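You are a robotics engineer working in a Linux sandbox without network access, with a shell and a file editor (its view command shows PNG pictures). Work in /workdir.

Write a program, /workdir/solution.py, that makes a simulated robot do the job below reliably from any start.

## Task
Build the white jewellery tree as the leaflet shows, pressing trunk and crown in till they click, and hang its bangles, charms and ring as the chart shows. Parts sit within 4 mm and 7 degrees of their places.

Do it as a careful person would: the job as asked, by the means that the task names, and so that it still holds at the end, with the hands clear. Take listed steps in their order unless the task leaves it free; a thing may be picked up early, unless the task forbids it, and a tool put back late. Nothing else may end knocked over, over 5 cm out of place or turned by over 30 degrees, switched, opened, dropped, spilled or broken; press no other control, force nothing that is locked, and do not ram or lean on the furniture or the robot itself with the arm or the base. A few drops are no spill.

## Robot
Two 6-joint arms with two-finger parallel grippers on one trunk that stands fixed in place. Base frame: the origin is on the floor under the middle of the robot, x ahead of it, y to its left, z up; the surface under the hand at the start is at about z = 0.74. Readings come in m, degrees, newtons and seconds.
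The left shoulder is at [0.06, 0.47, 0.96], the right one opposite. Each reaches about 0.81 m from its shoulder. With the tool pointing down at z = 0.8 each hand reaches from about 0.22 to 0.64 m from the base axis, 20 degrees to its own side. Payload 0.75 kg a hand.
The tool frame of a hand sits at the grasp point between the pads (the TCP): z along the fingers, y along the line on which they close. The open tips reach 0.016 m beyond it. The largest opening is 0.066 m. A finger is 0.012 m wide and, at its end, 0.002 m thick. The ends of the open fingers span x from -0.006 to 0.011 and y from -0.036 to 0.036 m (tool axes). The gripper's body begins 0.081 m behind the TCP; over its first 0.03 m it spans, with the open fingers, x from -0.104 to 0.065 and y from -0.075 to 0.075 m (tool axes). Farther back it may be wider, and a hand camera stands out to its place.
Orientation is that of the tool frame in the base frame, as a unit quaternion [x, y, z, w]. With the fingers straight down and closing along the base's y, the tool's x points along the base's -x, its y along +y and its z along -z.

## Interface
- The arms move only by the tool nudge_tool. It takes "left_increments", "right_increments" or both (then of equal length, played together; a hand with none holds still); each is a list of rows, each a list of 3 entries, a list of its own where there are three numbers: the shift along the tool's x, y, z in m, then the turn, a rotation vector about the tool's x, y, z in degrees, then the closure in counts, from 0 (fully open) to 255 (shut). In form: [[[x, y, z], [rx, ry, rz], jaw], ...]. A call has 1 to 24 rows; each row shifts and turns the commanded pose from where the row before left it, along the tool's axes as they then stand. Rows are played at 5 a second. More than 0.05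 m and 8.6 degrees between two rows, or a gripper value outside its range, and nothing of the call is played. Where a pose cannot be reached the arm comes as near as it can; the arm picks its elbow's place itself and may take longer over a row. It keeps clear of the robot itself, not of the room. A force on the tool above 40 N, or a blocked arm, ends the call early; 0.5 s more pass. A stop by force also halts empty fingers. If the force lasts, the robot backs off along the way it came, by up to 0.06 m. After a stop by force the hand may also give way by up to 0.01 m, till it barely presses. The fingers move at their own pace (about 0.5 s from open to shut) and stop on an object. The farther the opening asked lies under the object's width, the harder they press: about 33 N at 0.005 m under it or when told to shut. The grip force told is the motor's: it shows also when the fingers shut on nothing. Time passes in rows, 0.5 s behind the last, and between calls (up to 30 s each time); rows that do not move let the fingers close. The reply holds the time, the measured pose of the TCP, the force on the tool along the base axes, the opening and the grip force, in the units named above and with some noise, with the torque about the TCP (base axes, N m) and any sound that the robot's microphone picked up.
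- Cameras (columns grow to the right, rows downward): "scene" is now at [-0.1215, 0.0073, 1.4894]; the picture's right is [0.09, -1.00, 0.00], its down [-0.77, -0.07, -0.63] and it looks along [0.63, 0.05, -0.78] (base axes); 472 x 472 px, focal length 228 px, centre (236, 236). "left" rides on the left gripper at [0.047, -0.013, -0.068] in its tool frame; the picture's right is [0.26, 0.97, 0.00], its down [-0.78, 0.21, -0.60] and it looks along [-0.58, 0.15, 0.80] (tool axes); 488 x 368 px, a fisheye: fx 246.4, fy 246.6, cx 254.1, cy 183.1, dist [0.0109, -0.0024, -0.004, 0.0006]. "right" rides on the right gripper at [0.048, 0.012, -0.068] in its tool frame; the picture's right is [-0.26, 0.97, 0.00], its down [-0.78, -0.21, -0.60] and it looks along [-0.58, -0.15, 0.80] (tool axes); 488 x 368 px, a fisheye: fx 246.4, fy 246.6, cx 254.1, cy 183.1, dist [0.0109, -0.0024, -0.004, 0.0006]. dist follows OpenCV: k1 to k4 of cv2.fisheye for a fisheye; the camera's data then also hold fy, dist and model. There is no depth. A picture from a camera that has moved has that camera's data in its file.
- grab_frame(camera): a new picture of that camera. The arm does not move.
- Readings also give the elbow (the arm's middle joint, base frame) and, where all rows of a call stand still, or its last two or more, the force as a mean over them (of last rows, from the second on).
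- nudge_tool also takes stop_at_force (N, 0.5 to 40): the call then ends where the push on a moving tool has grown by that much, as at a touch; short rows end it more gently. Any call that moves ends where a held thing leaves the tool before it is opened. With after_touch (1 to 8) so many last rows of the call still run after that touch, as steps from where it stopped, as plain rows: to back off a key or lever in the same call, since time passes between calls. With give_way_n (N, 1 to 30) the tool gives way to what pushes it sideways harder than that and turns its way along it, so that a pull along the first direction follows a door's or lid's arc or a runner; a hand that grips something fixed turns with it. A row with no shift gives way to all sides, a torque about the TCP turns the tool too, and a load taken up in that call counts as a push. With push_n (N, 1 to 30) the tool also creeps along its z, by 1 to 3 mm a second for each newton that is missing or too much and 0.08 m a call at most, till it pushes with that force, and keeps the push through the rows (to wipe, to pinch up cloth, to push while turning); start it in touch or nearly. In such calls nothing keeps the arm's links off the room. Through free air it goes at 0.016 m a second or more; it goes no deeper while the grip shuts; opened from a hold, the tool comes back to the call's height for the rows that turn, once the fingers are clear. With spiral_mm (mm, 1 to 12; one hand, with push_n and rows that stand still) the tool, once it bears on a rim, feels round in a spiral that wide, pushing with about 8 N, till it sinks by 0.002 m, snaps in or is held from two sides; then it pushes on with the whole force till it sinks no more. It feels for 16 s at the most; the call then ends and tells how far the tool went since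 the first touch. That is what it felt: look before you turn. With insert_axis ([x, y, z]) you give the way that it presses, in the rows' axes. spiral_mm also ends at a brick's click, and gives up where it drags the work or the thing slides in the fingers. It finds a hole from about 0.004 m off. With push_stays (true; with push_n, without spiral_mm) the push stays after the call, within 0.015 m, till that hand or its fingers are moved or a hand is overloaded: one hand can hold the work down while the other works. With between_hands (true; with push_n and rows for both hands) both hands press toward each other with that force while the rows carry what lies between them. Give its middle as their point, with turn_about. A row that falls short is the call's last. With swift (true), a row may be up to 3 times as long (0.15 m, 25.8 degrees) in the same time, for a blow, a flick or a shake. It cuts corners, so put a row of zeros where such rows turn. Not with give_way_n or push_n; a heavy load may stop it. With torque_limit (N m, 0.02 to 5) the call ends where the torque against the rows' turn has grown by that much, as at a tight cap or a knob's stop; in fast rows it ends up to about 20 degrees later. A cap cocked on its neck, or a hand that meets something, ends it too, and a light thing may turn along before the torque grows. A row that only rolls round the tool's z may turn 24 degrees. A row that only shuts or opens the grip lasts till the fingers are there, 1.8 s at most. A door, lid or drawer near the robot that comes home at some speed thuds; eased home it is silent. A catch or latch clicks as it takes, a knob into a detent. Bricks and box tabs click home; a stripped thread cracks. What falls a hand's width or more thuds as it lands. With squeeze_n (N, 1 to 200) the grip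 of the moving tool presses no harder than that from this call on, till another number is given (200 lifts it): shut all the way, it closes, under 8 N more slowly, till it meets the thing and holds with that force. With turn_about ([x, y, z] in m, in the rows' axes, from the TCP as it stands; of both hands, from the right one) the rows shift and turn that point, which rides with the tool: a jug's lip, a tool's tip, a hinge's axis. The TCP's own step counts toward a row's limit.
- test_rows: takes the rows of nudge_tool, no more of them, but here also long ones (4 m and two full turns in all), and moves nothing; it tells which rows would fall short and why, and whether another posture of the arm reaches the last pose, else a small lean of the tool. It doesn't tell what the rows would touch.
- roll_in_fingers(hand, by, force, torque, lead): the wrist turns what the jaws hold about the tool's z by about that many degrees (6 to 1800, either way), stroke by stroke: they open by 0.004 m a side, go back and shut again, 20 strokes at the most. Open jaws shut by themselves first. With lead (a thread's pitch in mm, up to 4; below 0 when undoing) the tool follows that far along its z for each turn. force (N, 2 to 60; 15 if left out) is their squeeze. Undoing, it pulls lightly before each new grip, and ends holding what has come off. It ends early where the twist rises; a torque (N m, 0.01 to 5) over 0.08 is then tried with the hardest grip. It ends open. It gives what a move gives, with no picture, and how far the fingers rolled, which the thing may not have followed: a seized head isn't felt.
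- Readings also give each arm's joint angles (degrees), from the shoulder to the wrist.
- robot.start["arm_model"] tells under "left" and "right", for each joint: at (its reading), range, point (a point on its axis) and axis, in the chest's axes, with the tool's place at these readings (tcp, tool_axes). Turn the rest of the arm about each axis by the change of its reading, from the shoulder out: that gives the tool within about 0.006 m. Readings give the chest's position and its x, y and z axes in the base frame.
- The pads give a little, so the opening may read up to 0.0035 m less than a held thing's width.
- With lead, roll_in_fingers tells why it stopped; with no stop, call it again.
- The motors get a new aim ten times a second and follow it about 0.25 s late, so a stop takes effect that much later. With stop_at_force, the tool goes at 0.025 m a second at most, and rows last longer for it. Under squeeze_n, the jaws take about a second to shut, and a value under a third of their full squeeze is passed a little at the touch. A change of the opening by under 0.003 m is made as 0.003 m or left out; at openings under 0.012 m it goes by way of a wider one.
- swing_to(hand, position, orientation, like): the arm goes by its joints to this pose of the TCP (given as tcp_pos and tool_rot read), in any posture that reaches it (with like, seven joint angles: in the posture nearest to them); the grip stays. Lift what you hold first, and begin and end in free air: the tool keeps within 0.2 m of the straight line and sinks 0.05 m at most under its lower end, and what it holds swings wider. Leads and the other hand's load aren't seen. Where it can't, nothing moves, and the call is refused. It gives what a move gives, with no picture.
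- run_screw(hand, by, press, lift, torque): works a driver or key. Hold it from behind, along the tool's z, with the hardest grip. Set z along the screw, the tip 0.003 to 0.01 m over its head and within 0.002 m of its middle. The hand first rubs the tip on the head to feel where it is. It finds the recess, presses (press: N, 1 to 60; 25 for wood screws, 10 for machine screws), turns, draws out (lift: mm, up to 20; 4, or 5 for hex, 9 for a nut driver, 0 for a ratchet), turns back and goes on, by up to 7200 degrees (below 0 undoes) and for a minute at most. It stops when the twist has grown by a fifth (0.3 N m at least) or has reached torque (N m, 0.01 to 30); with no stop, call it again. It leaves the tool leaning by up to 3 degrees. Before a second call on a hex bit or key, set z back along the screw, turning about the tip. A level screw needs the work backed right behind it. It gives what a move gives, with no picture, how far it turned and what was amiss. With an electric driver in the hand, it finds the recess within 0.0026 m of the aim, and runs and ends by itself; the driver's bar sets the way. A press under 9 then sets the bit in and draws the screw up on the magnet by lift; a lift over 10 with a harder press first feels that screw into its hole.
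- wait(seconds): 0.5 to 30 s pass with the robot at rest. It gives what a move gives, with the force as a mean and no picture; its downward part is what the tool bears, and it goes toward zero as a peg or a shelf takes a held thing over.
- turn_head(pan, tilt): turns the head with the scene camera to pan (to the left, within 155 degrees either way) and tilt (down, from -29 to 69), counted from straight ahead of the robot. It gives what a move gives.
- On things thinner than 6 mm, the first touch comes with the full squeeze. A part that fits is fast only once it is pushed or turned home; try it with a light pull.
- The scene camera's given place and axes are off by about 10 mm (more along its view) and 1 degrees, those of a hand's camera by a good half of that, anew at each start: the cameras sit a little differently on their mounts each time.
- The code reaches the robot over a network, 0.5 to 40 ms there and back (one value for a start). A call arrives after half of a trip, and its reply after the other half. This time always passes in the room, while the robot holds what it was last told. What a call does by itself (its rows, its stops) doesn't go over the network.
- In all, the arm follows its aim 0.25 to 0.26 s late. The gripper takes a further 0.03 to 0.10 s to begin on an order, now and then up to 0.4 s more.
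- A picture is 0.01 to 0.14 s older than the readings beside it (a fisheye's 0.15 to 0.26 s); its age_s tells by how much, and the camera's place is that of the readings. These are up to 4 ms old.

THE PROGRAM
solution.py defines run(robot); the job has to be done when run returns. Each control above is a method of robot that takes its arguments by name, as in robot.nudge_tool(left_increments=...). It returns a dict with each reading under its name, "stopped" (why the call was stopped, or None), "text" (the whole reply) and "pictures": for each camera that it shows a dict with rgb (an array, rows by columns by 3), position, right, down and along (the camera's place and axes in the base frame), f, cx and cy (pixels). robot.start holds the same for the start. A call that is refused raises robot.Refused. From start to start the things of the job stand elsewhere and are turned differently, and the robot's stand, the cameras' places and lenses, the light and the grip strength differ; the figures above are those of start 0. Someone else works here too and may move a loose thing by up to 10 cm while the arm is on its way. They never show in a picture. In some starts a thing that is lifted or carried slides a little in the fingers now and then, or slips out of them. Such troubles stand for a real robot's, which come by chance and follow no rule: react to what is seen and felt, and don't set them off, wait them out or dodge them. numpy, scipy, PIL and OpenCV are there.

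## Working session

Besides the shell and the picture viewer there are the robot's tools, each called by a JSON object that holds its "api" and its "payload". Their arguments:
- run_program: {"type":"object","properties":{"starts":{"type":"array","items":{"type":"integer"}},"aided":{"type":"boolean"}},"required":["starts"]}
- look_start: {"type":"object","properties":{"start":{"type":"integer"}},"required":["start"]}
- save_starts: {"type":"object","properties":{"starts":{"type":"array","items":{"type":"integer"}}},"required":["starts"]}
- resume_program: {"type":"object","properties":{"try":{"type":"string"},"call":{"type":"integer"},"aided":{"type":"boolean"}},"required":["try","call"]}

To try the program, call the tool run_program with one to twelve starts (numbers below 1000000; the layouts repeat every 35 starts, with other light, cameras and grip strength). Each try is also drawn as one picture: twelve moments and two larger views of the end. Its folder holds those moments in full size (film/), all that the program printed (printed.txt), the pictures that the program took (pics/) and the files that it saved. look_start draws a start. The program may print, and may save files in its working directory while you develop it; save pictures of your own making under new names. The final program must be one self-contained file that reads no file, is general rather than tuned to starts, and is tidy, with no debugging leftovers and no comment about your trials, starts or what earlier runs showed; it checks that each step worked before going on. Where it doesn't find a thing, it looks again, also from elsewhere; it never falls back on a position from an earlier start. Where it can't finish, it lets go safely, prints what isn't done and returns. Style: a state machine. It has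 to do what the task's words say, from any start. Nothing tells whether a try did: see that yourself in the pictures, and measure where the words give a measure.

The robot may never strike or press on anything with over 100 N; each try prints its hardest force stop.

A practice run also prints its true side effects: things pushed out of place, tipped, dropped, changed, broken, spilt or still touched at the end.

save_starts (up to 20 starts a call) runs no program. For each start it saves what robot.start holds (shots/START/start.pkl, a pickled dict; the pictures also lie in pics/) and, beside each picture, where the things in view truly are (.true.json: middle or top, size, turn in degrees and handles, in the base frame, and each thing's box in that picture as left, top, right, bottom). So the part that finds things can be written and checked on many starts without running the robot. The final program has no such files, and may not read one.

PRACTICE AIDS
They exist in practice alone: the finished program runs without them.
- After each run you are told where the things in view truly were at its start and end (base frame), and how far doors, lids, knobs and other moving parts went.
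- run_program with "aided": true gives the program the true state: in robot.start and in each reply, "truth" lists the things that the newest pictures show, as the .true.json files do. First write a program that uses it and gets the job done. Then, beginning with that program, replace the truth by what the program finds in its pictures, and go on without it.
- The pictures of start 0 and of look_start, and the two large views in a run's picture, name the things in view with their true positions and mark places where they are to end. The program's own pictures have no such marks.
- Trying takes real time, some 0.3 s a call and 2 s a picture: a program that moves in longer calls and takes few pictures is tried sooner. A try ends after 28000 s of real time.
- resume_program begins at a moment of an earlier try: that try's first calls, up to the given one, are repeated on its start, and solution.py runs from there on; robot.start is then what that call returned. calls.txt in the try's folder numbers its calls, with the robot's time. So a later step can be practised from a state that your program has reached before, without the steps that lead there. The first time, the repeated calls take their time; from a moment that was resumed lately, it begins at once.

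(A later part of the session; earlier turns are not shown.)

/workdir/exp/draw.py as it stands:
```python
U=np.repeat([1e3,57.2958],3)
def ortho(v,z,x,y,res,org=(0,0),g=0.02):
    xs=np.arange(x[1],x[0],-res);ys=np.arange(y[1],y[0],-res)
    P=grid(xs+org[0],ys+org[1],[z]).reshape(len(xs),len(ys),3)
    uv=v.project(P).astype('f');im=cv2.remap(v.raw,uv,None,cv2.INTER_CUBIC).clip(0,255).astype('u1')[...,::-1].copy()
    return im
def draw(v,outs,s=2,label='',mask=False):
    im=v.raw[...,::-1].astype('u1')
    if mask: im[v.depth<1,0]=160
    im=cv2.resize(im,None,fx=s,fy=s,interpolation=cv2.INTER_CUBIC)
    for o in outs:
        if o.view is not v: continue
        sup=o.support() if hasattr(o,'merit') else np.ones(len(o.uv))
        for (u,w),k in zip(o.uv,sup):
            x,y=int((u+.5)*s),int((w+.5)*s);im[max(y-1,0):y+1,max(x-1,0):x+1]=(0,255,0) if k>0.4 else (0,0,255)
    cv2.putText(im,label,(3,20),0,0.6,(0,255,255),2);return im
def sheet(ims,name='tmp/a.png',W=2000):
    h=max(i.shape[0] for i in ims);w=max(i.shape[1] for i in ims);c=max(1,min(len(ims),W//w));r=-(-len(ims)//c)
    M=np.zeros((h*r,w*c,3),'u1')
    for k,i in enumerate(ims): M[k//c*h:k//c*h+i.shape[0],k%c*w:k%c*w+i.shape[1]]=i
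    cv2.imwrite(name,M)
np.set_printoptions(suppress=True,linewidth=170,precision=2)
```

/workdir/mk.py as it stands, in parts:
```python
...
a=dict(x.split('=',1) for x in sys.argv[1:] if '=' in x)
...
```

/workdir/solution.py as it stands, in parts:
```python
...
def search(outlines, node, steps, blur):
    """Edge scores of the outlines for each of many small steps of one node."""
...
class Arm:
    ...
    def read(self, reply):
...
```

```bash
cd /workdir; ls -la . src runs tmp/src_027 | head -70; ls runs | wc -l; du -sh runs; ls runs/026_start68 | wc -l; ls runs/026_start68 | grep -v "npy\|^c[0-9]\|^v[0-9]"; grep -c "class Route" src/arm.py solution.py; grep -c trial_twists src/*.py solution.py
```

```text
.:
total 208
drwxr-xr-x 10 agent agent   4096 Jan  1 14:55 .
drwxr-xr-x 22 root  root    4096 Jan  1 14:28 ..
drwxr-xr-x  2 agent agent   4096 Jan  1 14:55 __pycache__
drwxr-xr-x  2 agent agent   4096 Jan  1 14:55 exp
-rwxr-xr-x  1 agent agent    871 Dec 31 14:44 mk.py
drwxr-xr-x  2 agent agent   4096 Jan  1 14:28 pics
drwxr-xr-x 90 agent agent   4096 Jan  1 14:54 runs
drwxr-xr-x 42 agent agent   4096 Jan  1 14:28 shots
-rw-r--r--  1 agent agent 153290 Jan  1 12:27 solution.py
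drwxr-xr-x  2 agent agent   4096 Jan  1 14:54 src
drwxr-xr-x  3 agent agent   4096 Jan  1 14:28 start0
drwxr-xr-x 11 agent agent   4096 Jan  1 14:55 tmp

runs:
total 2964
drwxr-xr-x 90 agent agent  4096 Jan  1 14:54 .
drwxr-xr-x 10 agent agent  4096 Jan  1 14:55 ..
drwxr-xr-x  3 agent agent  4096 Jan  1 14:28 002_start1
drwxr-xr-x  2 agent agent  4096 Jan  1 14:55 004_start0
drwxr-xr-x  2 agent agent  4096 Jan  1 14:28 005_start41
drwxr-xr-x  2 agent agent  4096 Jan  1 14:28 005_start6
drwxr-xr-x  2 agent agent  4096 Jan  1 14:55 006_start6
drwxr-xr-x  2 agent agent  4096 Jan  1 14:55 007_start13
drwxr-xr-x  2 agent agent  4096 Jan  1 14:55 007_start9
drwxr-xr-x  2 agent agent  4096 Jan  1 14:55 008_start6
drwxr-xr-x  2 agent agent  4096 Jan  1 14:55 009_start13
drwxr-xr-x  2 agent agent  4096 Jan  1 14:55 009_start6
drwxr-xr-x  2 agent agent  4096 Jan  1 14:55 010_start13
drwxr-xr-x  2 agent agent  4096 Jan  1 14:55 011_start13
drwxr-xr-x  2 agent agent  4096 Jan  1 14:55 012_start13
drwxr-xr-x  2 agent agent  4096 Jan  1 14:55 013_start13
drwxr-xr-x  2 agent agent  4096 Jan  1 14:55 013_start6
drwxr-xr-x  2 agent agent 12288 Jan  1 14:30 014_start13
drwxr-xr-x  2 agent agent 20480 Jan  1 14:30 014_start16
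drwxr-xr-x  2 agent agent 12288 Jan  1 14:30 014_start6
drwxr-xr-x  2 agent agent 12288 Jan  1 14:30 015_start13
drwxr-xr-x  2 agent agent 12288 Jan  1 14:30 015_start16
drwxr-xr-x  2 agent agent  4096 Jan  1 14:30 015_start6
drwxr-xr-x  2 agent agent 20480 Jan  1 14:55 016_start16
drwxr-xr-x  2 agent agent 20480 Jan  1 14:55 017_start16
drwxr-xr-x  2 agent agent 36864 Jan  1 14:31 018_start13
drwxr-xr-x  2 agent agent 20480 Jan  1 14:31 018_start16
drwxr-xr-x  2 agent agent  4096 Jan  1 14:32 019_start17
drwxr-xr-x  2 agent agent  4096 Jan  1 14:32 019_start18
drwxr-xr-x  2 agent agent  4096 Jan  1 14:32 019_start24
drwxr-xr-x  2 agent agent  4096 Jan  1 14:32 019_start27
drwxr-xr-x  2 agent agent  4096 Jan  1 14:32 019_start28
drwxr-xr-x  2 agent agent  4096 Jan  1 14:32 019_start4
drwxr-xr-x  2 agent agent  4096 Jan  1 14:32 019_start7
drwxr-xr-x  2 agent agent  4096 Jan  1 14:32 019_start8
drwxr-xr-x  2 agent agent 20480 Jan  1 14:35 020_start24
drwxr-xr-x  2 agent agent 73728 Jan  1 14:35 020_start28
drwxr-xr-x  2 agent agent  4096 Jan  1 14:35 021_start24
drwxr-xr-x  2 agent agent 81920 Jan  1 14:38 022_start38
drwxr-xr-x  2 agent agent 69632 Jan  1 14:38 022_start45
drwxr-xr-x  2 agent agent 61440 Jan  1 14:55 023_start35
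drwxr-xr-x  2 agent agent 77824 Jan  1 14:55 023_start37
drwxr-xr-x  2 agent agent 73728 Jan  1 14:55 023_start40
drwxr-xr-x  2 agent agent 69632 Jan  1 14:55 023_start44
drwxr-xr-x  2 agent agent 69632 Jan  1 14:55 023_start46
drwxr-xr-x  2 agent agent 69632 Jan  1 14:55 023_start47
drwxr-xr-x  2 agent agent 69632 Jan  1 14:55 023_start49
drwxr-xr-x  2 agent agent 69632 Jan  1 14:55 023_start50
drwxr-xr-x  2 agent agent 69632 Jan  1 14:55 023_start54
drwxr-xr-x  2 agent agent 65536 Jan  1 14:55 023_start57
drwxr-xr-x  2 agent agent 69632 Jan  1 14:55 024_start36
drwxr-xr-x  2 agent agent 73728 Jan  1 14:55 024_start39
88
3.6G	runs
0
src/arm.py:1
solution.py:1
src/arm.py:0
src/find.py:0
src/job.py:1
src/kin.py:0
src/parts.py:2
src/plan.py:0
src/scene.py:0
src/shapes.py:0
src/vision.py:0
solution.py:3
```

```bash
cd /workdir; rm -rf tmp/src_027 runs/0{0,1}* runs/02[0-5]*; cp -r src tmp/src_027; cp solution.py tmp/dev_027.py; cat mk.py; ./mk.py final; cp solution.py tmp/final_027.py; python3 -m pyflakes solution.py 2>&1 | head; python3 - <<'E'
import ast,re,collections
s=open('/workdir/solution.py').read();t=ast.parse(s)
L=s.split('\n');print(len(L),[(n,sum(len(l)>n for l in L)) for n in (100,110,120,130,140)])
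words=collections.Counter(re.findall(r'[A-Za-z_]\w*',s))
print('once:',[w for w,c in words.items() if c==1 and re.search(r'(def %s\b|class %s\b|^%s\b.*=|self\.%s\b.*=|import .*\b%s\b)'%(w,w,w,w,w),s,re.M)])
for f in ast.walk(t):
    if isinstance(f,ast.FunctionDef):
        st={n.id for n in ast.walk(f) if isinstance(n,ast.Name) and isinstance(n.ctx,ast.Store)}|{a.arg for a in f.args.args}
        ld={n.id for n in ast.walk(f) if isinstance(n,ast.Name) and isinstance(n.ctx,ast.Load)}
        u=st-ld-{'_','self'}
        if u: print(f.name,u)
print('dev' in words, [l for l in L if '#' in l and '# ---' not in l])
E
ls shots/0 shots/0/* | head
```

```text
#!/usr/bin/env python3
"""mk.py final | mk.py [resume=RUN:CALL] [stop=EXPR] [exp=NAME]"""
import sys,re,glob
a=dict(x.split('=',1) for x in sys.argv[1:] if '=' in x)
src=''.join(open(f'/workdir/src/{f}.py').read() for f in open('/workdir/src/ORDER').read().split())
if 'final' in sys.argv:
    src=''.join(l for l in src.splitlines(True) if not re.match(r'\s*dev\.',l))
    assert not re.search(r'\bdev\b',src)
else:
    res=None
    if 'resume' in a:
        r,n=a['resume'].split(':');res='%s/c%04d.pkl'%(glob.glob('/workdir/runs/%s*'%r)[0],int(n));open(res)
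    src+='\n'+open('/workdir/exp/draw.py').read()+open('/workdir/exp/dev.py').read()+'RESUME=%r\nSTOP=%r\n'%(res,a.get('stop'))
    if 'exp' in a: src+=open('/workdir/exp/%s.py'%a['exp']).read()
compile(src,'solution.py','exec');open('/workdir/solution.py','w').write(src);print(len(src.splitlines()),'lines')
2801 lines
python3.13: No module named pyflakes
2802 [(100, 263), (110, 124), (120, 43), (130, 4), (140, 2)]
once: ['numpy', 'begin', 'survey', 'choose', 'inspect', 'hand_over', 'bring', 'press', 'release', 'verify', 'recover', 'set_down', 'review', 'finish']
grasps {'up'}
grasps {'up'}
hand_over {'cost'}
bring {'cost'}
False ['# Length, radius, turn of the arms, half sides of the peg and of the socket; long to short.', "# Each bough's stem, and how far out its dip lies; all boughs are alike from their dips on.", '# Place and half side of the wooden holders for the trunks, the crown and the spur.', '# Width and height of the leaflet and of the chart, and the way that they lean.', '# Angles by which a hoop may hang askew on its branch, and the dislike of each.', "# The tool's pose in the part's frame, and the middle and the axis of the stretch that is pinched.", '    # What the readings mean', '    # Moving', '    # Looking', '    # Getting to know the table', '    # One part after the other', '    # When something has gone wrong, and at the end', '    # Steps that the states share']
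shots/0/start.pkl

shots/0:
pics
start.pkl

shots/0/pics:
000_left.json
000_left.png
000_left.true.json
```

```bash
cd /workdir; cat src/kin.py src/vision.py
```

```text
import enum
import functools
import itertools
import math

import cv2
import numpy as np
from scipy import ndimage
from scipy.spatial import ConvexHull, cKDTree
from scipy.spatial.transform import Rotation

# ---------------------------------------------------------------- geometry

EX, EY, EZ = np.eye(3)
rad, deg = np.radians, np.degrees
norm = np.linalg.norm
random = np.random.default_rng(1)


def unit(v):
    v = np.asarray(v, float)
    return v / (norm(v, axis=-1, keepdims=True) + 1e-12)


def cross(a, b):
    return np.stack([a[..., 1] * b[..., 2] - a[..., 2] * b[..., 1],
                     a[..., 2] * b[..., 0] - a[..., 0] * b[..., 2],
                     a[..., 0] * b[..., 1] - a[..., 1] * b[..., 0]], -1)


def dot(a, b):
    return np.einsum("...i,...i->...", a, b)


def grid(*axes):
    return np.stack(np.meshgrid(*axes, indexing="ij"), -1).reshape(-1, len(axes))


def ramp(x, zero, one):
    return np.clip((x - zero) / (one - zero), 0, 1)


def spread_out(points, most, spacing=0.0):
    """Indices of some of the points, each the farthest from those before it."""
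    chosen, distance = [], np.full(len(points), np.inf)
    while len(chosen) < most and distance.max() > spacing:
        chosen.append(distance.argmax())
        distance = np.minimum(distance, norm(points - points[chosen[-1]], axis=1))
    return np.array(chosen)


def rot(v):
    """Rotation matrix of a rotation vector."""
    return cv2.Rodrigues(np.asarray(v, float).reshape(3, 1))[0]


def rotvec(R):
    w = 0.5 * np.array([R[2, 1] - R[1, 2], R[0, 2] - R[2, 0], R[1, 0] - R[0, 1]])
    s, c = norm(w), 0.5 * (R[0, 0] + R[1, 1] + R[2, 2] - 1)
    if c < -0.99:
        return Rotation.from_matrix(R[:3, :3]).as_rotvec()
    return w * (math.atan2(s, c) / s if s > 1e-12 else 1.0)


def pose(p=(0, 0, 0), R=None):
    T = np.eye(4)
    T[:3, 3] = p
    if R is not None:
        T[:3, :3] = R
    return T


def random_poses(count, low=0.0, high=0.0):
    poses = np.tile(np.eye(4), (count, 1, 1))
    poses[:, :3, :3] = Rotation.random(count, random).as_matrix()
    poses[:, :3, 3] = random.uniform(low, high, (count, 3))
    return poses


def inv(T):
    return pose(-T[:3, :3].T @ T[:3, 3], T[:3, :3].T)


def apply(T, points):
    return np.asarray(points, float) @ T[:3, :3].T + T[:3, 3]


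def apply_each(poses, points):
    return points @ np.swapaxes(poses[:, :3, :3], 1, 2) + poses[:, None, :3, 3]


def shifted(T, d):
    d = np.asarray(d, float)
    step = np.zeros(d.shape[:-1] + (4, 4))
    step[..., :3, 3] = d
    return T + step


def backed(T, distance):
    """Tool poses drawn back along their fingers."""
    return shifted(T, -distance * T[..., :3, 2])


def twist(T):
    return np.r_[T[:3, 3], rotvec(T)]


def untwist(v):
    return pose(v[:3], rot(v[3:6]))


def yawed(p, degrees):
    return pose(p, rot(EZ * rad(degrees)))


def frame(z, x_hint):
    """Axes with the given z, and x as near to the hint as can be."""
    z = unit(z)
    y = unit(np.cross(z, x_hint))
    return np.column_stack([np.cross(y, z), y, z])


def gap(A, B):
    """Distance (m) and angle (degrees) between two poses."""
    return norm(A[:3, 3] - B[:3, 3]), deg(norm(rotvec(A[:3, :3].T @ B[:3, :3])))


def blend(A, B, s):
    return pose(A[:3, 3] + s * (B[:3, 3] - A[:3, 3]),
                A[:3, :3] @ rot(s * rotvec(A[:3, :3].T @ B[:3, :3])))


# -------------------------------------------------------------- kinematics

HANDS = ("left", "right")
SIDE = {"left": -1.0, "right": 1.0}
SHOULDER = {"left": np.array([0.06, 0.47, 0.96]), "right": np.array([0.06, -0.47, 0.96])}
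UPPER, UPPER_LEAN = math.hypot(0.05955, 0.3), math.atan2(0.05955, 0.3)
FOREARM, HAND_LENGTH = 0.3, 0.1998
JOINT_LOW = rad([-60, -95, 26, -172, -100, -172])
JOINT_HIGH = rad([100, 69.5, 172, 172, 120, 172])


def axis_turns(axis, a):
    c, s = np.cos(a), np.sin(a)
    i, j = (axis + 1) % 3, (axis + 2) % 3
    R = np.zeros(np.shape(a) + (3, 3))
    R[..., axis, axis] = 1
    R[..., i, i] = R[..., j, j] = c
    R[..., j, i], R[..., i, j] = s, -s
    return R


def chain(hand, q):
    """Elbow, wrist, forearm axes and tool pose for one or many sets of joint angles."""
    q, s = np.asarray(q, float), SIDE[hand]
    upper = axis_turns(2, s * q[..., 0]) @ axis_turns(1, q[..., 1])
    elbow = SHOULDER[hand] + upper @ np.array([0.05955, 0, 0.3])
    fore = upper @ axis_turns(1, q[..., 2]) @ axis_turns(2, s * q[..., 3])
    wrist = elbow + FOREARM * fore[..., 2]
    R = fore @ axis_turns(1, q[..., 4]) @ axis_turns(2, s * q[..., 5])
    T = np.zeros(q.shape[:-1] + (4, 4))
    T[..., :3, :3], T[..., :3, 3], T[..., 3, 3] = R, wrist + HAND_LENGTH * R[..., 2], 1
    return elbow, wrist, fore, T


def forward(hand, q):
    return chain(hand, q)[3]


def postures(hand, T):
    """Both elbow-up joint solutions of tool poses, and how far each is from a limit (rad)."""
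    s = SIDE[hand]
    w = T[..., :3, 3] - HAND_LENGTH * T[..., :3, 2] - SHOULDER[hand]
    c = (dot(w, w) - UPPER ** 2 - FOREARM ** 2) / (2 * UPPER * FOREARM)
    bend = np.arccos(np.clip(c, -1, 1))
    lean = (np.arctan2(np.hypot(w[..., 0], w[..., 1]), w[..., 2])
            - np.arctan2(FOREARM * np.sin(bend), UPPER + FOREARM * c))
    heading = np.arctan2(w[..., 1], w[..., 0])
    M = np.swapaxes(axis_turns(2, heading) @ axis_turns(1, lean + bend), -1, -2) @ T[..., :3, :3]
    q = np.stack([np.stack([s * heading, lean - UPPER_LEAN, bend + UPPER_LEAN,
                            s * np.arctan2(k * M[..., 1, 2], k * M[..., 0, 2]),
                            k * np.arccos(np.clip(M[..., 2, 2], -1, 1)),
                            s * np.arctan2(k * M[..., 2, 1], -k * M[..., 2, 0])], -1) for k in (1, -1)], -2)
    return q, np.minimum(q - JOINT_LOW, JOINT_HIGH - q).min(-1)


def jacobian(hand, q):
    """Tool speed (linear, angular; base axes) for each joint's speed."""
    elbow, wrist, fore, T = chain(hand, q)
    s = SIDE[hand]
    level = axis_turns(2, s * q[0])[:, 1]
    axes = np.array([s * EZ, level, level, s * fore[:, 2], fore[:, 1], s * T[:3, 2]])
    points = np.array([SHOULDER[hand], SHOULDER[hand], elbow, wrist, wrist, wrist])
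    return np.hstack([np.cross(axes, T[:3, 3] - points), axes]).T


def read_joints(hand, reply):
    """The joint angles that best agree with all the rounded readings of one reply."""
    told = rad(np.array(reply[hand + "_joint angles"], float)[[0, 1, 3, 4, 5, 6]])
    T, J = forward(hand, told), jacobian(hand, told)
    turn = rotvec(Rotation.from_quat(reply[hand + "_tool_rot"]).as_matrix() @ T[:3, :3].T)
    A = np.vstack([J[:3] / 1e-4, J[3:] / 8e-4, np.eye(6) / 5e-4])
    b = np.r_[(reply[hand + "_tcp_pos"] - T[:3, 3]) / 1e-4, turn / 8e-4, np.zeros(6)]
    return told + np.linalg.lstsq(A, b, rcond=None)[0]


# ---------------------------------------------------------------- pictures

HUES = {GOLD: (43, 11, 0.45), RED: (353, 9, 0.55), ORANGE: (18, 7, 0.62), YELLOW: (46, 9, 0.58),
        GREEN: (130, 22, 0.35), TEAL: (176, 14, 0.4), BLUE: (214, 12, 0.52), VIOLET: (257, 15, 0.35), PURPLE: (316, 22, 0.3)}


def likeness(rgb, material, tint=0.0):
    """How much white-balanced colours look like a material (0 to 1). White may have a warm tint, silver a violet inlay."""
    if material == ANY:
        return np.ones(rgb.shape[:-1], np.float32)
    r, g, b = np.moveaxis(rgb + 6, -1, 0)
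    value = (r + g + b) / 3 - 6
    if material == LIGHT:
        return ramp(value, 85, 120)
    if material in HUES:
        hue, spread, least = HUES[material]
        hsv = cv2.cvtColor(np.float32(rgb + 2).reshape(-1, 1, 3), cv2.COLOR_RGB2HSV).reshape(rgb.shape)
        return (ramp(np.abs((hsv[..., 0] - hue + 180) % 360 - 180), 1.6 * spread, 0.8 * spread)
                * ramp(hsv[..., 1], least - 0.1, least + 0.05) * ramp(hsv[..., 2], 15, 35))
    warmth, plain = np.log(r / b), ramp(np.abs(np.log(g * g / (r * b))), 0.3, 0.15)
    if material == WOOD:
        return plain * ramp(warmth, 0.12, 0.3)
    if material == SILVER:
        return np.maximum(plain * ramp(warmth, 0.5, 0.3) * ramp(warmth, -0.25, -0.1), likeness(rgb, VIOLET))
    return plain * ramp(warmth - tint, 0.30, 0.17) * ramp(warmth, -0.2, -0.08) * ramp(value, 35, 60)


def sample_image(image, uv):
    shape = uv.shape[:-1]
    flat = uv.reshape(-1, 2).astype(np.float32)
    width = 512
    padded = np.zeros((len(flat) // width + 1) * width * 2, np.float32).reshape(-1, 2)
    padded[:len(flat)] = flat
    got = cv2.remap(image, padded.reshape(-1, width, 2), None, cv2.INTER_LINEAR,
                    borderMode=cv2.BORDER_REPLICATE)
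    return got.reshape((-1,) + image.shape[2:])[:len(flat)].reshape(shape + image.shape[2:])


class View:
    """One picture, its lens and the frame of its camera."""

    def __init__(self, picture, node=None, balance=(1, 1, 1)):
        self.raw = np.asarray(picture["rgb"], np.uint8)
        self.focal = np.array([picture["f"], picture.get("fy", picture["f"])], float)
        self.centre = np.array([picture["cx"], picture["cy"]], float) - 0.5
        self.dist = np.array(picture["dist"], float) if picture.get("model") == "fisheye" else None
        self.told = pose(picture["position"], frame(picture["along"], picture["right"]))
        self.node = node or Node(self.told)
        self.size = np.array(self.raw.shape[1::-1])
        self.clear = np.zeros(self.raw.shape[:2], np.uint8)
        self.clear[2:-2, 2:-2] = 1
        if self.dist is not None:
            v, u = np.indices(self.clear.shape)
            self.clear[np.hypot(u - self.centre[0], v - self.centre[1]) > 1.02 * self.focal[0]] = 0
        self.depth = 9 * np.float32(self.clear)
        self.set_balance(balance)

    def set_balance(self, balance):
        self.balance = balance
        self.rgb = cv2.GaussianBlur(np.float32(self.raw), (0, 0), 0.6) * np.float32(balance)
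        self._oriented = {}

    @property
    def eye(self):
        return self.node.T[:3, 3]

    def cover(self, corners):
        """Note that the convex hull of some points of the robot blocks the view."""
        local = apply(inv(self.node.T), corners)
        a, b = np.triu_indices(len(local), 1)
        s = np.linspace(0, 1, 9)[:, None, None]
        local = (local[a] + s * (local[b] - local[a])).reshape(-1, 3)
        local = local[local[:, 2] > 0.1 * norm(local, axis=1)]
        if len(local) > 2:
            rim = unit(local[cv2.convexHull(np.float32(local[:, :2] / local[:, 2:]), returnPoints=False)[:, 0]])
            rim = np.swapaxes(rim + s * (np.roll(rim, -1, 0) - rim), 0, 1).reshape(-1, 3)
            mask, polygon = np.zeros_like(self.clear), [np.int32(np.rint(self.pixels(rim)))]
            cv2.polylines(cv2.fillPoly(mask, polygon, 1), polygon, True, 1, 5)
            self.depth[mask > 0] = np.minimum(self.depth[mask > 0], np.median(norm(local, axis=1)) - 0.03)

    def pixels(self, local):
        """Picture places of points given in the camera's frame."""
        if self.dist is None:
            return local[..., :2] / np.maximum(local[..., 2:], 1e-3) * self.focal + self.centre
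        r = np.hypot(local[..., 0], local[..., 1]) + 1e-12
        a = np.arctan2(r, local[..., 2])
        s, k = np.minimum(a * a, 1.7), self.dist
        bent = a * (1 + s * (k[0] + s * (k[1] + s * (k[2] + s * k[3]))))
        return local[..., :2] * (bent / r)[..., None] * self.focal + self.centre

    def project(self, points):
        return self.pixels(apply(inv(self.node.T), points))

    def cells(self, uv):
        """Row and column indices of picture places, held within the picture."""
        at = np.clip(np.rint(uv), 0, self.size - 1).astype(np.intp)
        return at[..., 1], at[..., 0]

    def shows(self, uv, distance):
        """Whether the view is free of the robot at these places, as far as a distance."""
        return self.depth[self.cells(uv)] > distance

    def sees(self, points, farthest):
        distance = norm(points - self.eye, axis=-1)
        return self.shows(self.project(points), distance) & (distance < farthest)

    def oriented(self, blur):
        """Nearness to an edge (0 to 255), for each of eight directions of its normal."""
        if blur not in self._oriented:
            level = np.log(self.rgb + 25)
            gx, gy = cv2.Sobel(level, -1, 1, 0) / 8, cv2.Sobel(level, -1, 0, 1) / 8
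            maps = []
            for turn in np.arange(8) * np.pi / 8:
                c, s = np.float32(np.cos(turn)), np.float32(np.sin(turn))
                across, along = gx * c + gy * s, gy * c - gx * s
                e = np.maximum(np.sqrt(dot(across, across)) - 1.5 * np.sqrt(dot(along, along)) - 0.01, 0)
                e = e / (e + 0.08) * (self.depth > 0.1)
                if blur > 1:
                    e = cv2.dilate(e, np.ones((3, 3), np.uint8), iterations=int(blur) // 2)
                maps.append(cv2.GaussianBlur(e, (0, 0), 0.6 * blur))
            self._oriented[blur] = np.uint8(255 * np.array(maps) + 0.5)
        return self._oriented[blur]


class Outline:
    """The samples of one body's outline that one view should show."""

    def __init__(self, view, body, occluders):
        self.view, self.body = view, body
        camera = view.node.T
        relative = inv(camera) @ body.T
        rows, R = body.shape.samples, relative[:3, :3].T
        centre, tangent, radius = apply(relative, rows[:, 0:3]), rows[:, 3:6] @ R, rows[:, 12]
        aside = cross(tangent, centre)
        reach = norm(aside, axis=1) + 1e-9
        aside /= reach[:, None]
        sine = np.clip(np.abs(radius) / reach, 0, 0.9)
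        point = (centre + aside * (radius * np.sqrt(1 - sine ** 2))[:, None]
                 + cross(tangent, aside) * (np.abs(radius) * sine)[:, None])
        out = rows[:, 6:9] @ R + aside * np.sign(radius)[:, None]
        uv, distance = view.pixels(point), norm(point, axis=1)
        facing = dot(rows[:, 9:12] @ R, point) / distance
        keep = (view.shows(uv, distance) & (point[:, 2] > 0.005) & (sine < 0.8)
                & np.where(rows[:, 15], facing * dot(out, point) < 0, facing <= -0.1 * norm(rows[:, 9:12], axis=1)))
        if keep.any():
            keep[keep] = ~hidden(camera[:3, 3], apply(camera, point[keep]), occluders)
        rows, point, tangent, out = rows[keep], point[keep], tangent[keep], out[keep]
        self.index, self.uv, self.distance = np.flatnonzero(keep), uv[keep], distance[keep]
        self.points = apply(camera, point)
        slope = (view.pixels(point[:, None] + 1e-6 * np.eye(3)) - self.uv[:, None]) / 1e-6
        run = np.einsum("ni,nij->nj", tangent, slope)
        self.normal = unit(run[:, ::-1] * [1, -1])
        self.normal *= np.where(np.einsum("ni,nij,nj->n", out, slope, self.normal) < 0, -1, 1)[:, None]
        self.gradient = np.einsum("nij,nj->ni", slope, self.normal) @ camera[:3, :3].T
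        self.weight = np.minimum(norm(run, axis=1) * rows[:, 13] / 5, 1)
        self.material = rows[:, 14].astype(int)

    def find_edges(self, reach, most=4):
        """Offsets (px) and merits of the likeliest edges along each sample's normal."""
        view, steps = self.view, np.arange(-reach - 1.5, reach + 1.6, 0.5)
        line = self.uv[:, None] + steps[:, None] * self.normal[:, None]
        beside = (self.normal[:, ::-1] * [1, -1])[:, None]
        colour = sample_image(view.rgb, np.array([line - beside, line, line + beside])).mean(0)
        change = norm(colour[:, 2:] - colour[:, :-2], axis=2)
        before, here, after = change[:, :-2], change[:, 1:-1], change[:, 2:]
        contrast = np.maximum(here - 1.5, 0) / (colour[:, 2:-2].mean(2) + 25)
        inside, fitting = colour[:, np.maximum(np.arange(len(steps) - 4) - 1, 0)], np.zeros_like(here)
        for material in np.unique(self.material):
            fitting[self.material == material] = likeness(inside[self.material == material], material, 0.1)
        peak = (here >= before) & (here > after) & view.shows(line[:, 2:-2], self.distance[:, None])
        merit = peak * contrast ** 2 / (contrast ** 2 + 0.07 ** 2) * (0.15 + 0.85 * fitting)
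        place = steps[2:-2] + 0.25 * (before - after) / np.minimum(before - 2 * here + after, -1e-6)
        best = np.argsort(-merit, axis=1)[:, :most]
        self.merit = np.take_along_axis(merit, best, 1)
        self.offset = np.clip(np.take_along_axis(place, best, 1), -reach - 2, reach + 2)
        return self

    def slopes(self, node):
        """How the samples move along their normals as the node moves in its own axes."""
        sign = (node in self.body.lineage()) - (node in self.view.node.lineage())
        if not sign:
            return np.zeros((len(self.uv), 6))
        T = node.T
        return sign * np.hstack([self.gradient @ T[:3, :3],
                                 cross(self.points - T[:3, 3], self.gradient) @ T[:3, :3]])

    def support(self, within=1.0):
        """For each sample, how well an edge bears it out (0 to 1)."""
        return (self.merit * np.exp(-0.5 * (self.offset / within) ** 2)).max(1)


def assign(offset, merit, moved, spread):
    """Soft choice among each sample's edges: the offset aimed at and the trust in it."""
    share = merit * np.exp(-0.5 * ((offset - moved[:, None]) / spread) ** 2)
    total = share.sum(1)
    return (share * offset).sum(1) / (total + 1e-9), total / (total + 0.15)


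def fit(pairs, free, occluders, reaches, start=None, noise=0.7):
    """Move the free nodes till the outlines of (view, body) pairs lie on edges.

    Each node's pose and covariance at the call are its prior; the first may start a
    step away from there. Gives the outlines at the end and the nodes' joint covariance.
    """
    priors = [inv(node.local) for node in free]
    if start is not None:
        free[0].local = free[0].local @ untwist(start)
    stiffness = np.zeros((6 * len(free),) * 2)
    for k, node in enumerate(free):
        stiffness[6 * k:6 * k + 6, 6 * k:6 * k + 6] = np.linalg.inv(node.cov)
    outlines, normal = [], stiffness
    for reach in reaches:
        outlines = [o.find_edges(reach) for o in (Outline(v, b, occluders) for v, b in pairs) if len(o.uv)]
        if not outlines:
            break
        J = np.vstack([np.hstack([o.slopes(node) for node in free]) for o in outlines])
        offset, merit = np.vstack([o.offset for o in outlines]), np.vstack([o.merit for o in outlines])
        weight = np.concatenate([o.weight for o in outlines])
        pull = stiffness @ np.concatenate([twist(p @ node.local) for p, node in zip(priors, free)])
        step = np.zeros(6 * len(free))
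        for spread in np.geomspace(reach / 2, max(0.5, reach / 6), 8):
            aim, trust = assign(offset, merit, J @ step, spread)
            w = weight * trust / max(noise, 0.7 * spread) ** 2
            normal = (J.T * w) @ J + stiffness
            step = np.linalg.solve(normal, J.T @ (w * aim) - pull)
        for k, node in enumerate(free):
            node.local = node.local @ untwist(step[6 * k:])
        for o, moved in zip(outlines, np.split(J @ step, np.cumsum([len(o.uv) for o in outlines]))):
            o.offset -= moved[:, None]
            o.uv = o.uv + moved[:, None] * o.normal
    return outlines, np.linalg.inv(normal)


def agreement(outlines, body=None, view=None):
    """The share of the outlines that edges bear out, and their weight."""
    chosen = [o for o in outlines if body in (None, o.body) and view in (None, o.view)]
    total = sum(o.weight.sum() for o in chosen)
    return sum((o.weight * o.support()).sum() for o in chosen) / (total + 1e-6), total


def direction_bins(normal):
    return np.rint(np.arctan2(normal[..., 1], normal[..., 0]) * 8 / np.pi).astype(np.intp) % 8


def search(outlines, node, steps, blur):
    """Edge scores of the outlines for each of many small steps of one node."""
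    score = np.zeros(len(steps))
    for o in outlines:
        sign = (node in o.body.lineage()) - (node in o.view.node.lineage())
        if not sign or not len(o.uv):
            continue
        every = max(1, len(o.uv) // 150)
        local = apply(inv(node.T), o.points[::every])
        moved = local + sign * (steps[:, None, :3] + cross(steps[:, None, 3:], local[None]))
        cells = o.view.cells(o.view.pixels(apply(inv(o.view.node.T) @ node.T, moved)))
        score += every * o.view.oriented(blur)[(direction_bins(o.normal[::every]),) + cells] @ o.weight[::every]
    return score
```

```bash
cd /workdir; grep -n "agreement(" src/*.py | grep -v "dev\.\|def " | cut -c1-140; for f in $(cat src/ORDER); do awk -v f=$f 'length>120 && !/^ *dev\./ {print f":"NR":"$0}' src/$f.py; done; head -30 src/shapes.py
```

```text
src/find.py:21:        results.append((agreement(outlines)[0], tray.local))
src/find.py:43:        results.append((agreement(fit(pairs, [camera], [], (16, 8, 4, 2.5, 2.5), step)[0])[0], camera.local))
src/scene.py:176:            share, weight = agreement(fitted, node if node.shape else None)
src/scene.py:187:        borne_out, weight = agreement(fitted, body)
shapes:161:        spread = np.block([[R, cross(about[:3, 3], R.T).T], [0 * R, R]]) * np.r_[np.ones(3) * mm / 1e3, rad(np.ones(3) * degrees)]
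vision:6:        GREEN: (130, 22, 0.35), TEAL: (176, 14, 0.4), BLUE: (214, 12, 0.52), VIOLET: (257, 15, 0.35), PURPLE: (316, 22, 0.3)}
vision:10:    """How much white-balanced colours look like a material (0 to 1). White may have a warm tint, silver a violet inlay."""
parts:20:CROWN_ARM = ((0, 31.7), (10.4, 48.1), (18.3, 56.7), (29.7, 64.5), (39.9, 61.9), (56.8, 62.2), (68.5, 71.1), (76.6, 81.0))
parts:189:    R = (Rotation.from_rotvec(rad(8) * turn * grasps["axis"]) * Rotation.from_rotvec(rad(9) * tilt * T[:, :3, 1])).as_matrix()
parts:208:    """Grasps on the edges of a thin part that lies on either face: the fingertips' lowest corners reach just past its middle."""
parts:313:        return np.concatenate([round_pinches(z * EZ, EZ, up, 2 * self.radius, 0) for z in np.linspace(14, self.length - 9, 4)]
parts:349:                                     (self.dip[1] - 7, 6.2, 1, 15), (self.dip[1] + 7, 6.2, 1, 15), (self.dip[1] + 39, 5, 2, 15)):
parts:366:                               for z, width, cost in ((4, 23, 3), (18, 13.4, 1), (23, 13, 0), (29, 12.5, 0), (37, 10, 2))])
parts:372:        return [(pose(mm(x, y, HOLDER_TOP)), 0) for x, y, _ in HOLDERS[:3] + HOLDERS[4:]] + [(T, 8) for T in mat_places(PEG)]
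parts:416:        return np.concatenate([rim_pinches(14.7, 4.4, 0.5, (6, 4)), pinches(-30 * EY, EZ, EY, range(-120, 121, 15), 4.4, 0, (3,))]
parts:417:                              + [pinches(centre, out, EZ, range(0, 360, 15), width, 2, (5,)) for centre, out, width in spans]
parts:418:                              + [tip_pinches(*span, 9) for span in spans + [(14.7 * out, out, 3) for out in compass(12)[:7]]])
parts:422:        return [base @ turn @ pose(-plate) for base in (T @ pose(plate), pose(apply(T, plate))) for turn in turns_about_z(36)]
arm:19:    reach = np.sin(q[1] + UPPER_LEAN), np.sin(fore), np.sin(fore) * np.cos(q[4]) + np.cos(fore) * np.sin(q[4]) * np.cos(q[3])
arm:161:            if abs(aim[4]) < STRAIGHT_WRIST and skipped < 3 and np.abs(aim - self.aim).max() < rad(18) and k < len(aims) - 1:
arm:325:            local = np.float32(self.beads[:, :3]) @ np.float32(T[:, :3, :3]) - np.float32(T[:, None, :3, 3] @ T[:, :3, :3])
arm:327:            i, k = np.nonzero(np.maximum(np.maximum(out[..., 0], out[..., 1]), out[..., 2]) < self.beads[:, 3] + self.FAR)
arm:413:            detours = rad(random.normal([-8, -25, 8, 0, 0, 0], [20, 18, 25, 30, 35, 35], (count, 6))) * random.uniform(0.3, 1.6)
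arm:442:                                                           + 0.1 * norm((b - a) * LEVERS) * random.normal(size=(100, 6)) / LEVERS)
scene:10:    cost = 2 * ramp(room, rad(12), 0) + 2 * ramp(np.abs(q[..., 4]), rad(20), rad(5)) + 8 * ramp(q[..., 2], rad(42), rad(26))
scene:178:            results.append((share - max(0.12, 12 / (weight + 1)) * (scale > 1), share, fitted, cov, [each.local for each in free]))
find:59:        inside, outside = [(border[:, :2] * [height, width] + inset * border[:, 2:]) @ [SIGN_UP, EY] / 1e3 for inset in (8, -10)]
find:74:    points = grid(*[np.linspace(low, high, 2 + int((high - low) / 0.04)) for low, high in (x, y)], np.arange(*z, 0.12) + 0.035)
find:161:        halo = (inner[:, None] + (beads[:, None, 3:] + 0.007) * unit(random.normal(size=(len(beads), 20, 3)))).reshape(-1, 3)
find:175:        probes, weights = np.vstack([inner, halo]), np.r_[np.full(len(inner), 1 / len(inner)), np.full(len(halo), -0.7 / len(halo))]
find:247:                part.found = np.mean(room < np.minimum(part.beads[:, 3] - 0.0035, 0)) < 0.2 and (room.min() < 0.02 or any(arm.held for arm in scene.arms))
plan:63:        for poses, slack in ((tools, JAW_SLACK), (tools, 0), (backed(tools, STANDOFF), JAW_SLACK), (shifted(tools, LIFT), 0)):
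plan:65:            room[alive] = np.minimum(room[alive], by_width(space.hand_room, poses[alive], grasps["width"][alive] + slack))
plan:94:        """The shifts that take the part into the air: up, out from under things, or off the branch on which it hangs."""
plan:102:        ways = [[LIFT]] + [[0.007 * EZ, 0.009 * EZ + aside, LIFT + aside] for aside in np.kron([[0.015], [0.035]], compass(12))]
plan:103:        space, beads, steps = self.scene.space(self.scene.arms[0], part, alone=True), part.beads, np.linspace(0.25, 1, 4)[:, None]
plan:119:        space, local = self.scene.space(self.scene.arms[0], self.part, alone=True), apply(inv(self.scene.tray.T), places)
plan:152:        cost, form, q = self.rate(arm, grasps, part.goal @ turns, dislikes, part.way[::-1] @ part.support.T[:3, :3].T, 0.003)
plan:188:            each = (posture_cost(q, room).max(0) + norm((q[0] - arm.q) * (3 * LADEN_LEVERS if arm.held else 0.5 * LEVERS), axis=2)
plan:210:        bends = unit(np.linspace(0, 1, count)[:, None, None] * random.normal(size=(count, 2, 3)) * [[0.25], [0.9]] - tool[:3, 2])
plan:223:        tools[:, 2, 3] = TABLE + MAT_TOP / 1e3 + 0.004 + LIFT[2] - (tools[:, 2, :3] @ beads[:, :3].T - beads[:, 3]).min(1)
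plan:262:                choices += [self.beside(arm.other, self.grasps[k], cost).argmin() for k in varied(self.grasps, later, 5)]
job:300:        return State.CHOOSE if spent else State.SURVEY if self.failed is State.PICK and self.setbacks in (4, 5) else State.FIND
job:318:            points = scene.foot.T[:3, 3] + grid((-0.05, 0.05), SIDE[arm.hand] * mm(0, -70, -140), (height - 0.05, height + 0.05))
job:323:            if not (refit(scene, views, part.doubt(1.5, 3), part.least_share) and part.sits()) and not (examine(scene, part) and part.sits()):
job:381:        part.doubt(0, (0, 0, 60 * unsure)).loosen(slip * np.array([0.6, 0.35, 0.6]), slip * np.array([1, 1.8, 1]), pinch)
job:399:        if self.scene.space(arm, part, alone=True).hand_room(self.tool_for(part.way[-1])[None], arm.opening)[0] < -0.003:


# ------------------------------------------------------------ shape models

(ANY, WHITE, WOOD, LIGHT, SILVER, GOLD, RED, ORANGE, YELLOW, GREEN, TEAL, BLUE, VIOLET, PURPLE) = range(14)


class Shape:
    """Solids (rods, tubes, boxes) and samples of the outlines that they show. Built in mm.

    A sample holds its place, tangent, outward direction, the normal of its face, a signed
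    radius (on the outline of a rod), its spacing, the material inside, and whether it shows
    only against the background. The beads are spheres that fill the rods and tubes.
    """

    def __init__(self, material=WHITE, spacing=2.5):
        self.material, self.spacing = material, spacing
        self.samples = np.zeros((0, 16))
        self.rods = np.zeros((0, 9))
        self.boxes = np.zeros((0, 6))
        self.beads = np.zeros((0, 4))

    def _sample(self, places, tangent, spacing, out=0, face=0, radius=0, material=None, rim=False):
        rows = np.zeros((len(places), 16))
        rows[:, 0:3], rows[:, 3:6], rows[:, 6:9], rows[:, 9:12] = places / 1e3, tangent, out, face
        rows[:, 12], rows[:, 13], rows[:, 15] = radius / 1e3, spacing / 1e3, rim
        rows[:, 14] = self.material if material is None else material
        self.samples = np.vstack([self.samples, rows])

    def _along(self, a, b):
```

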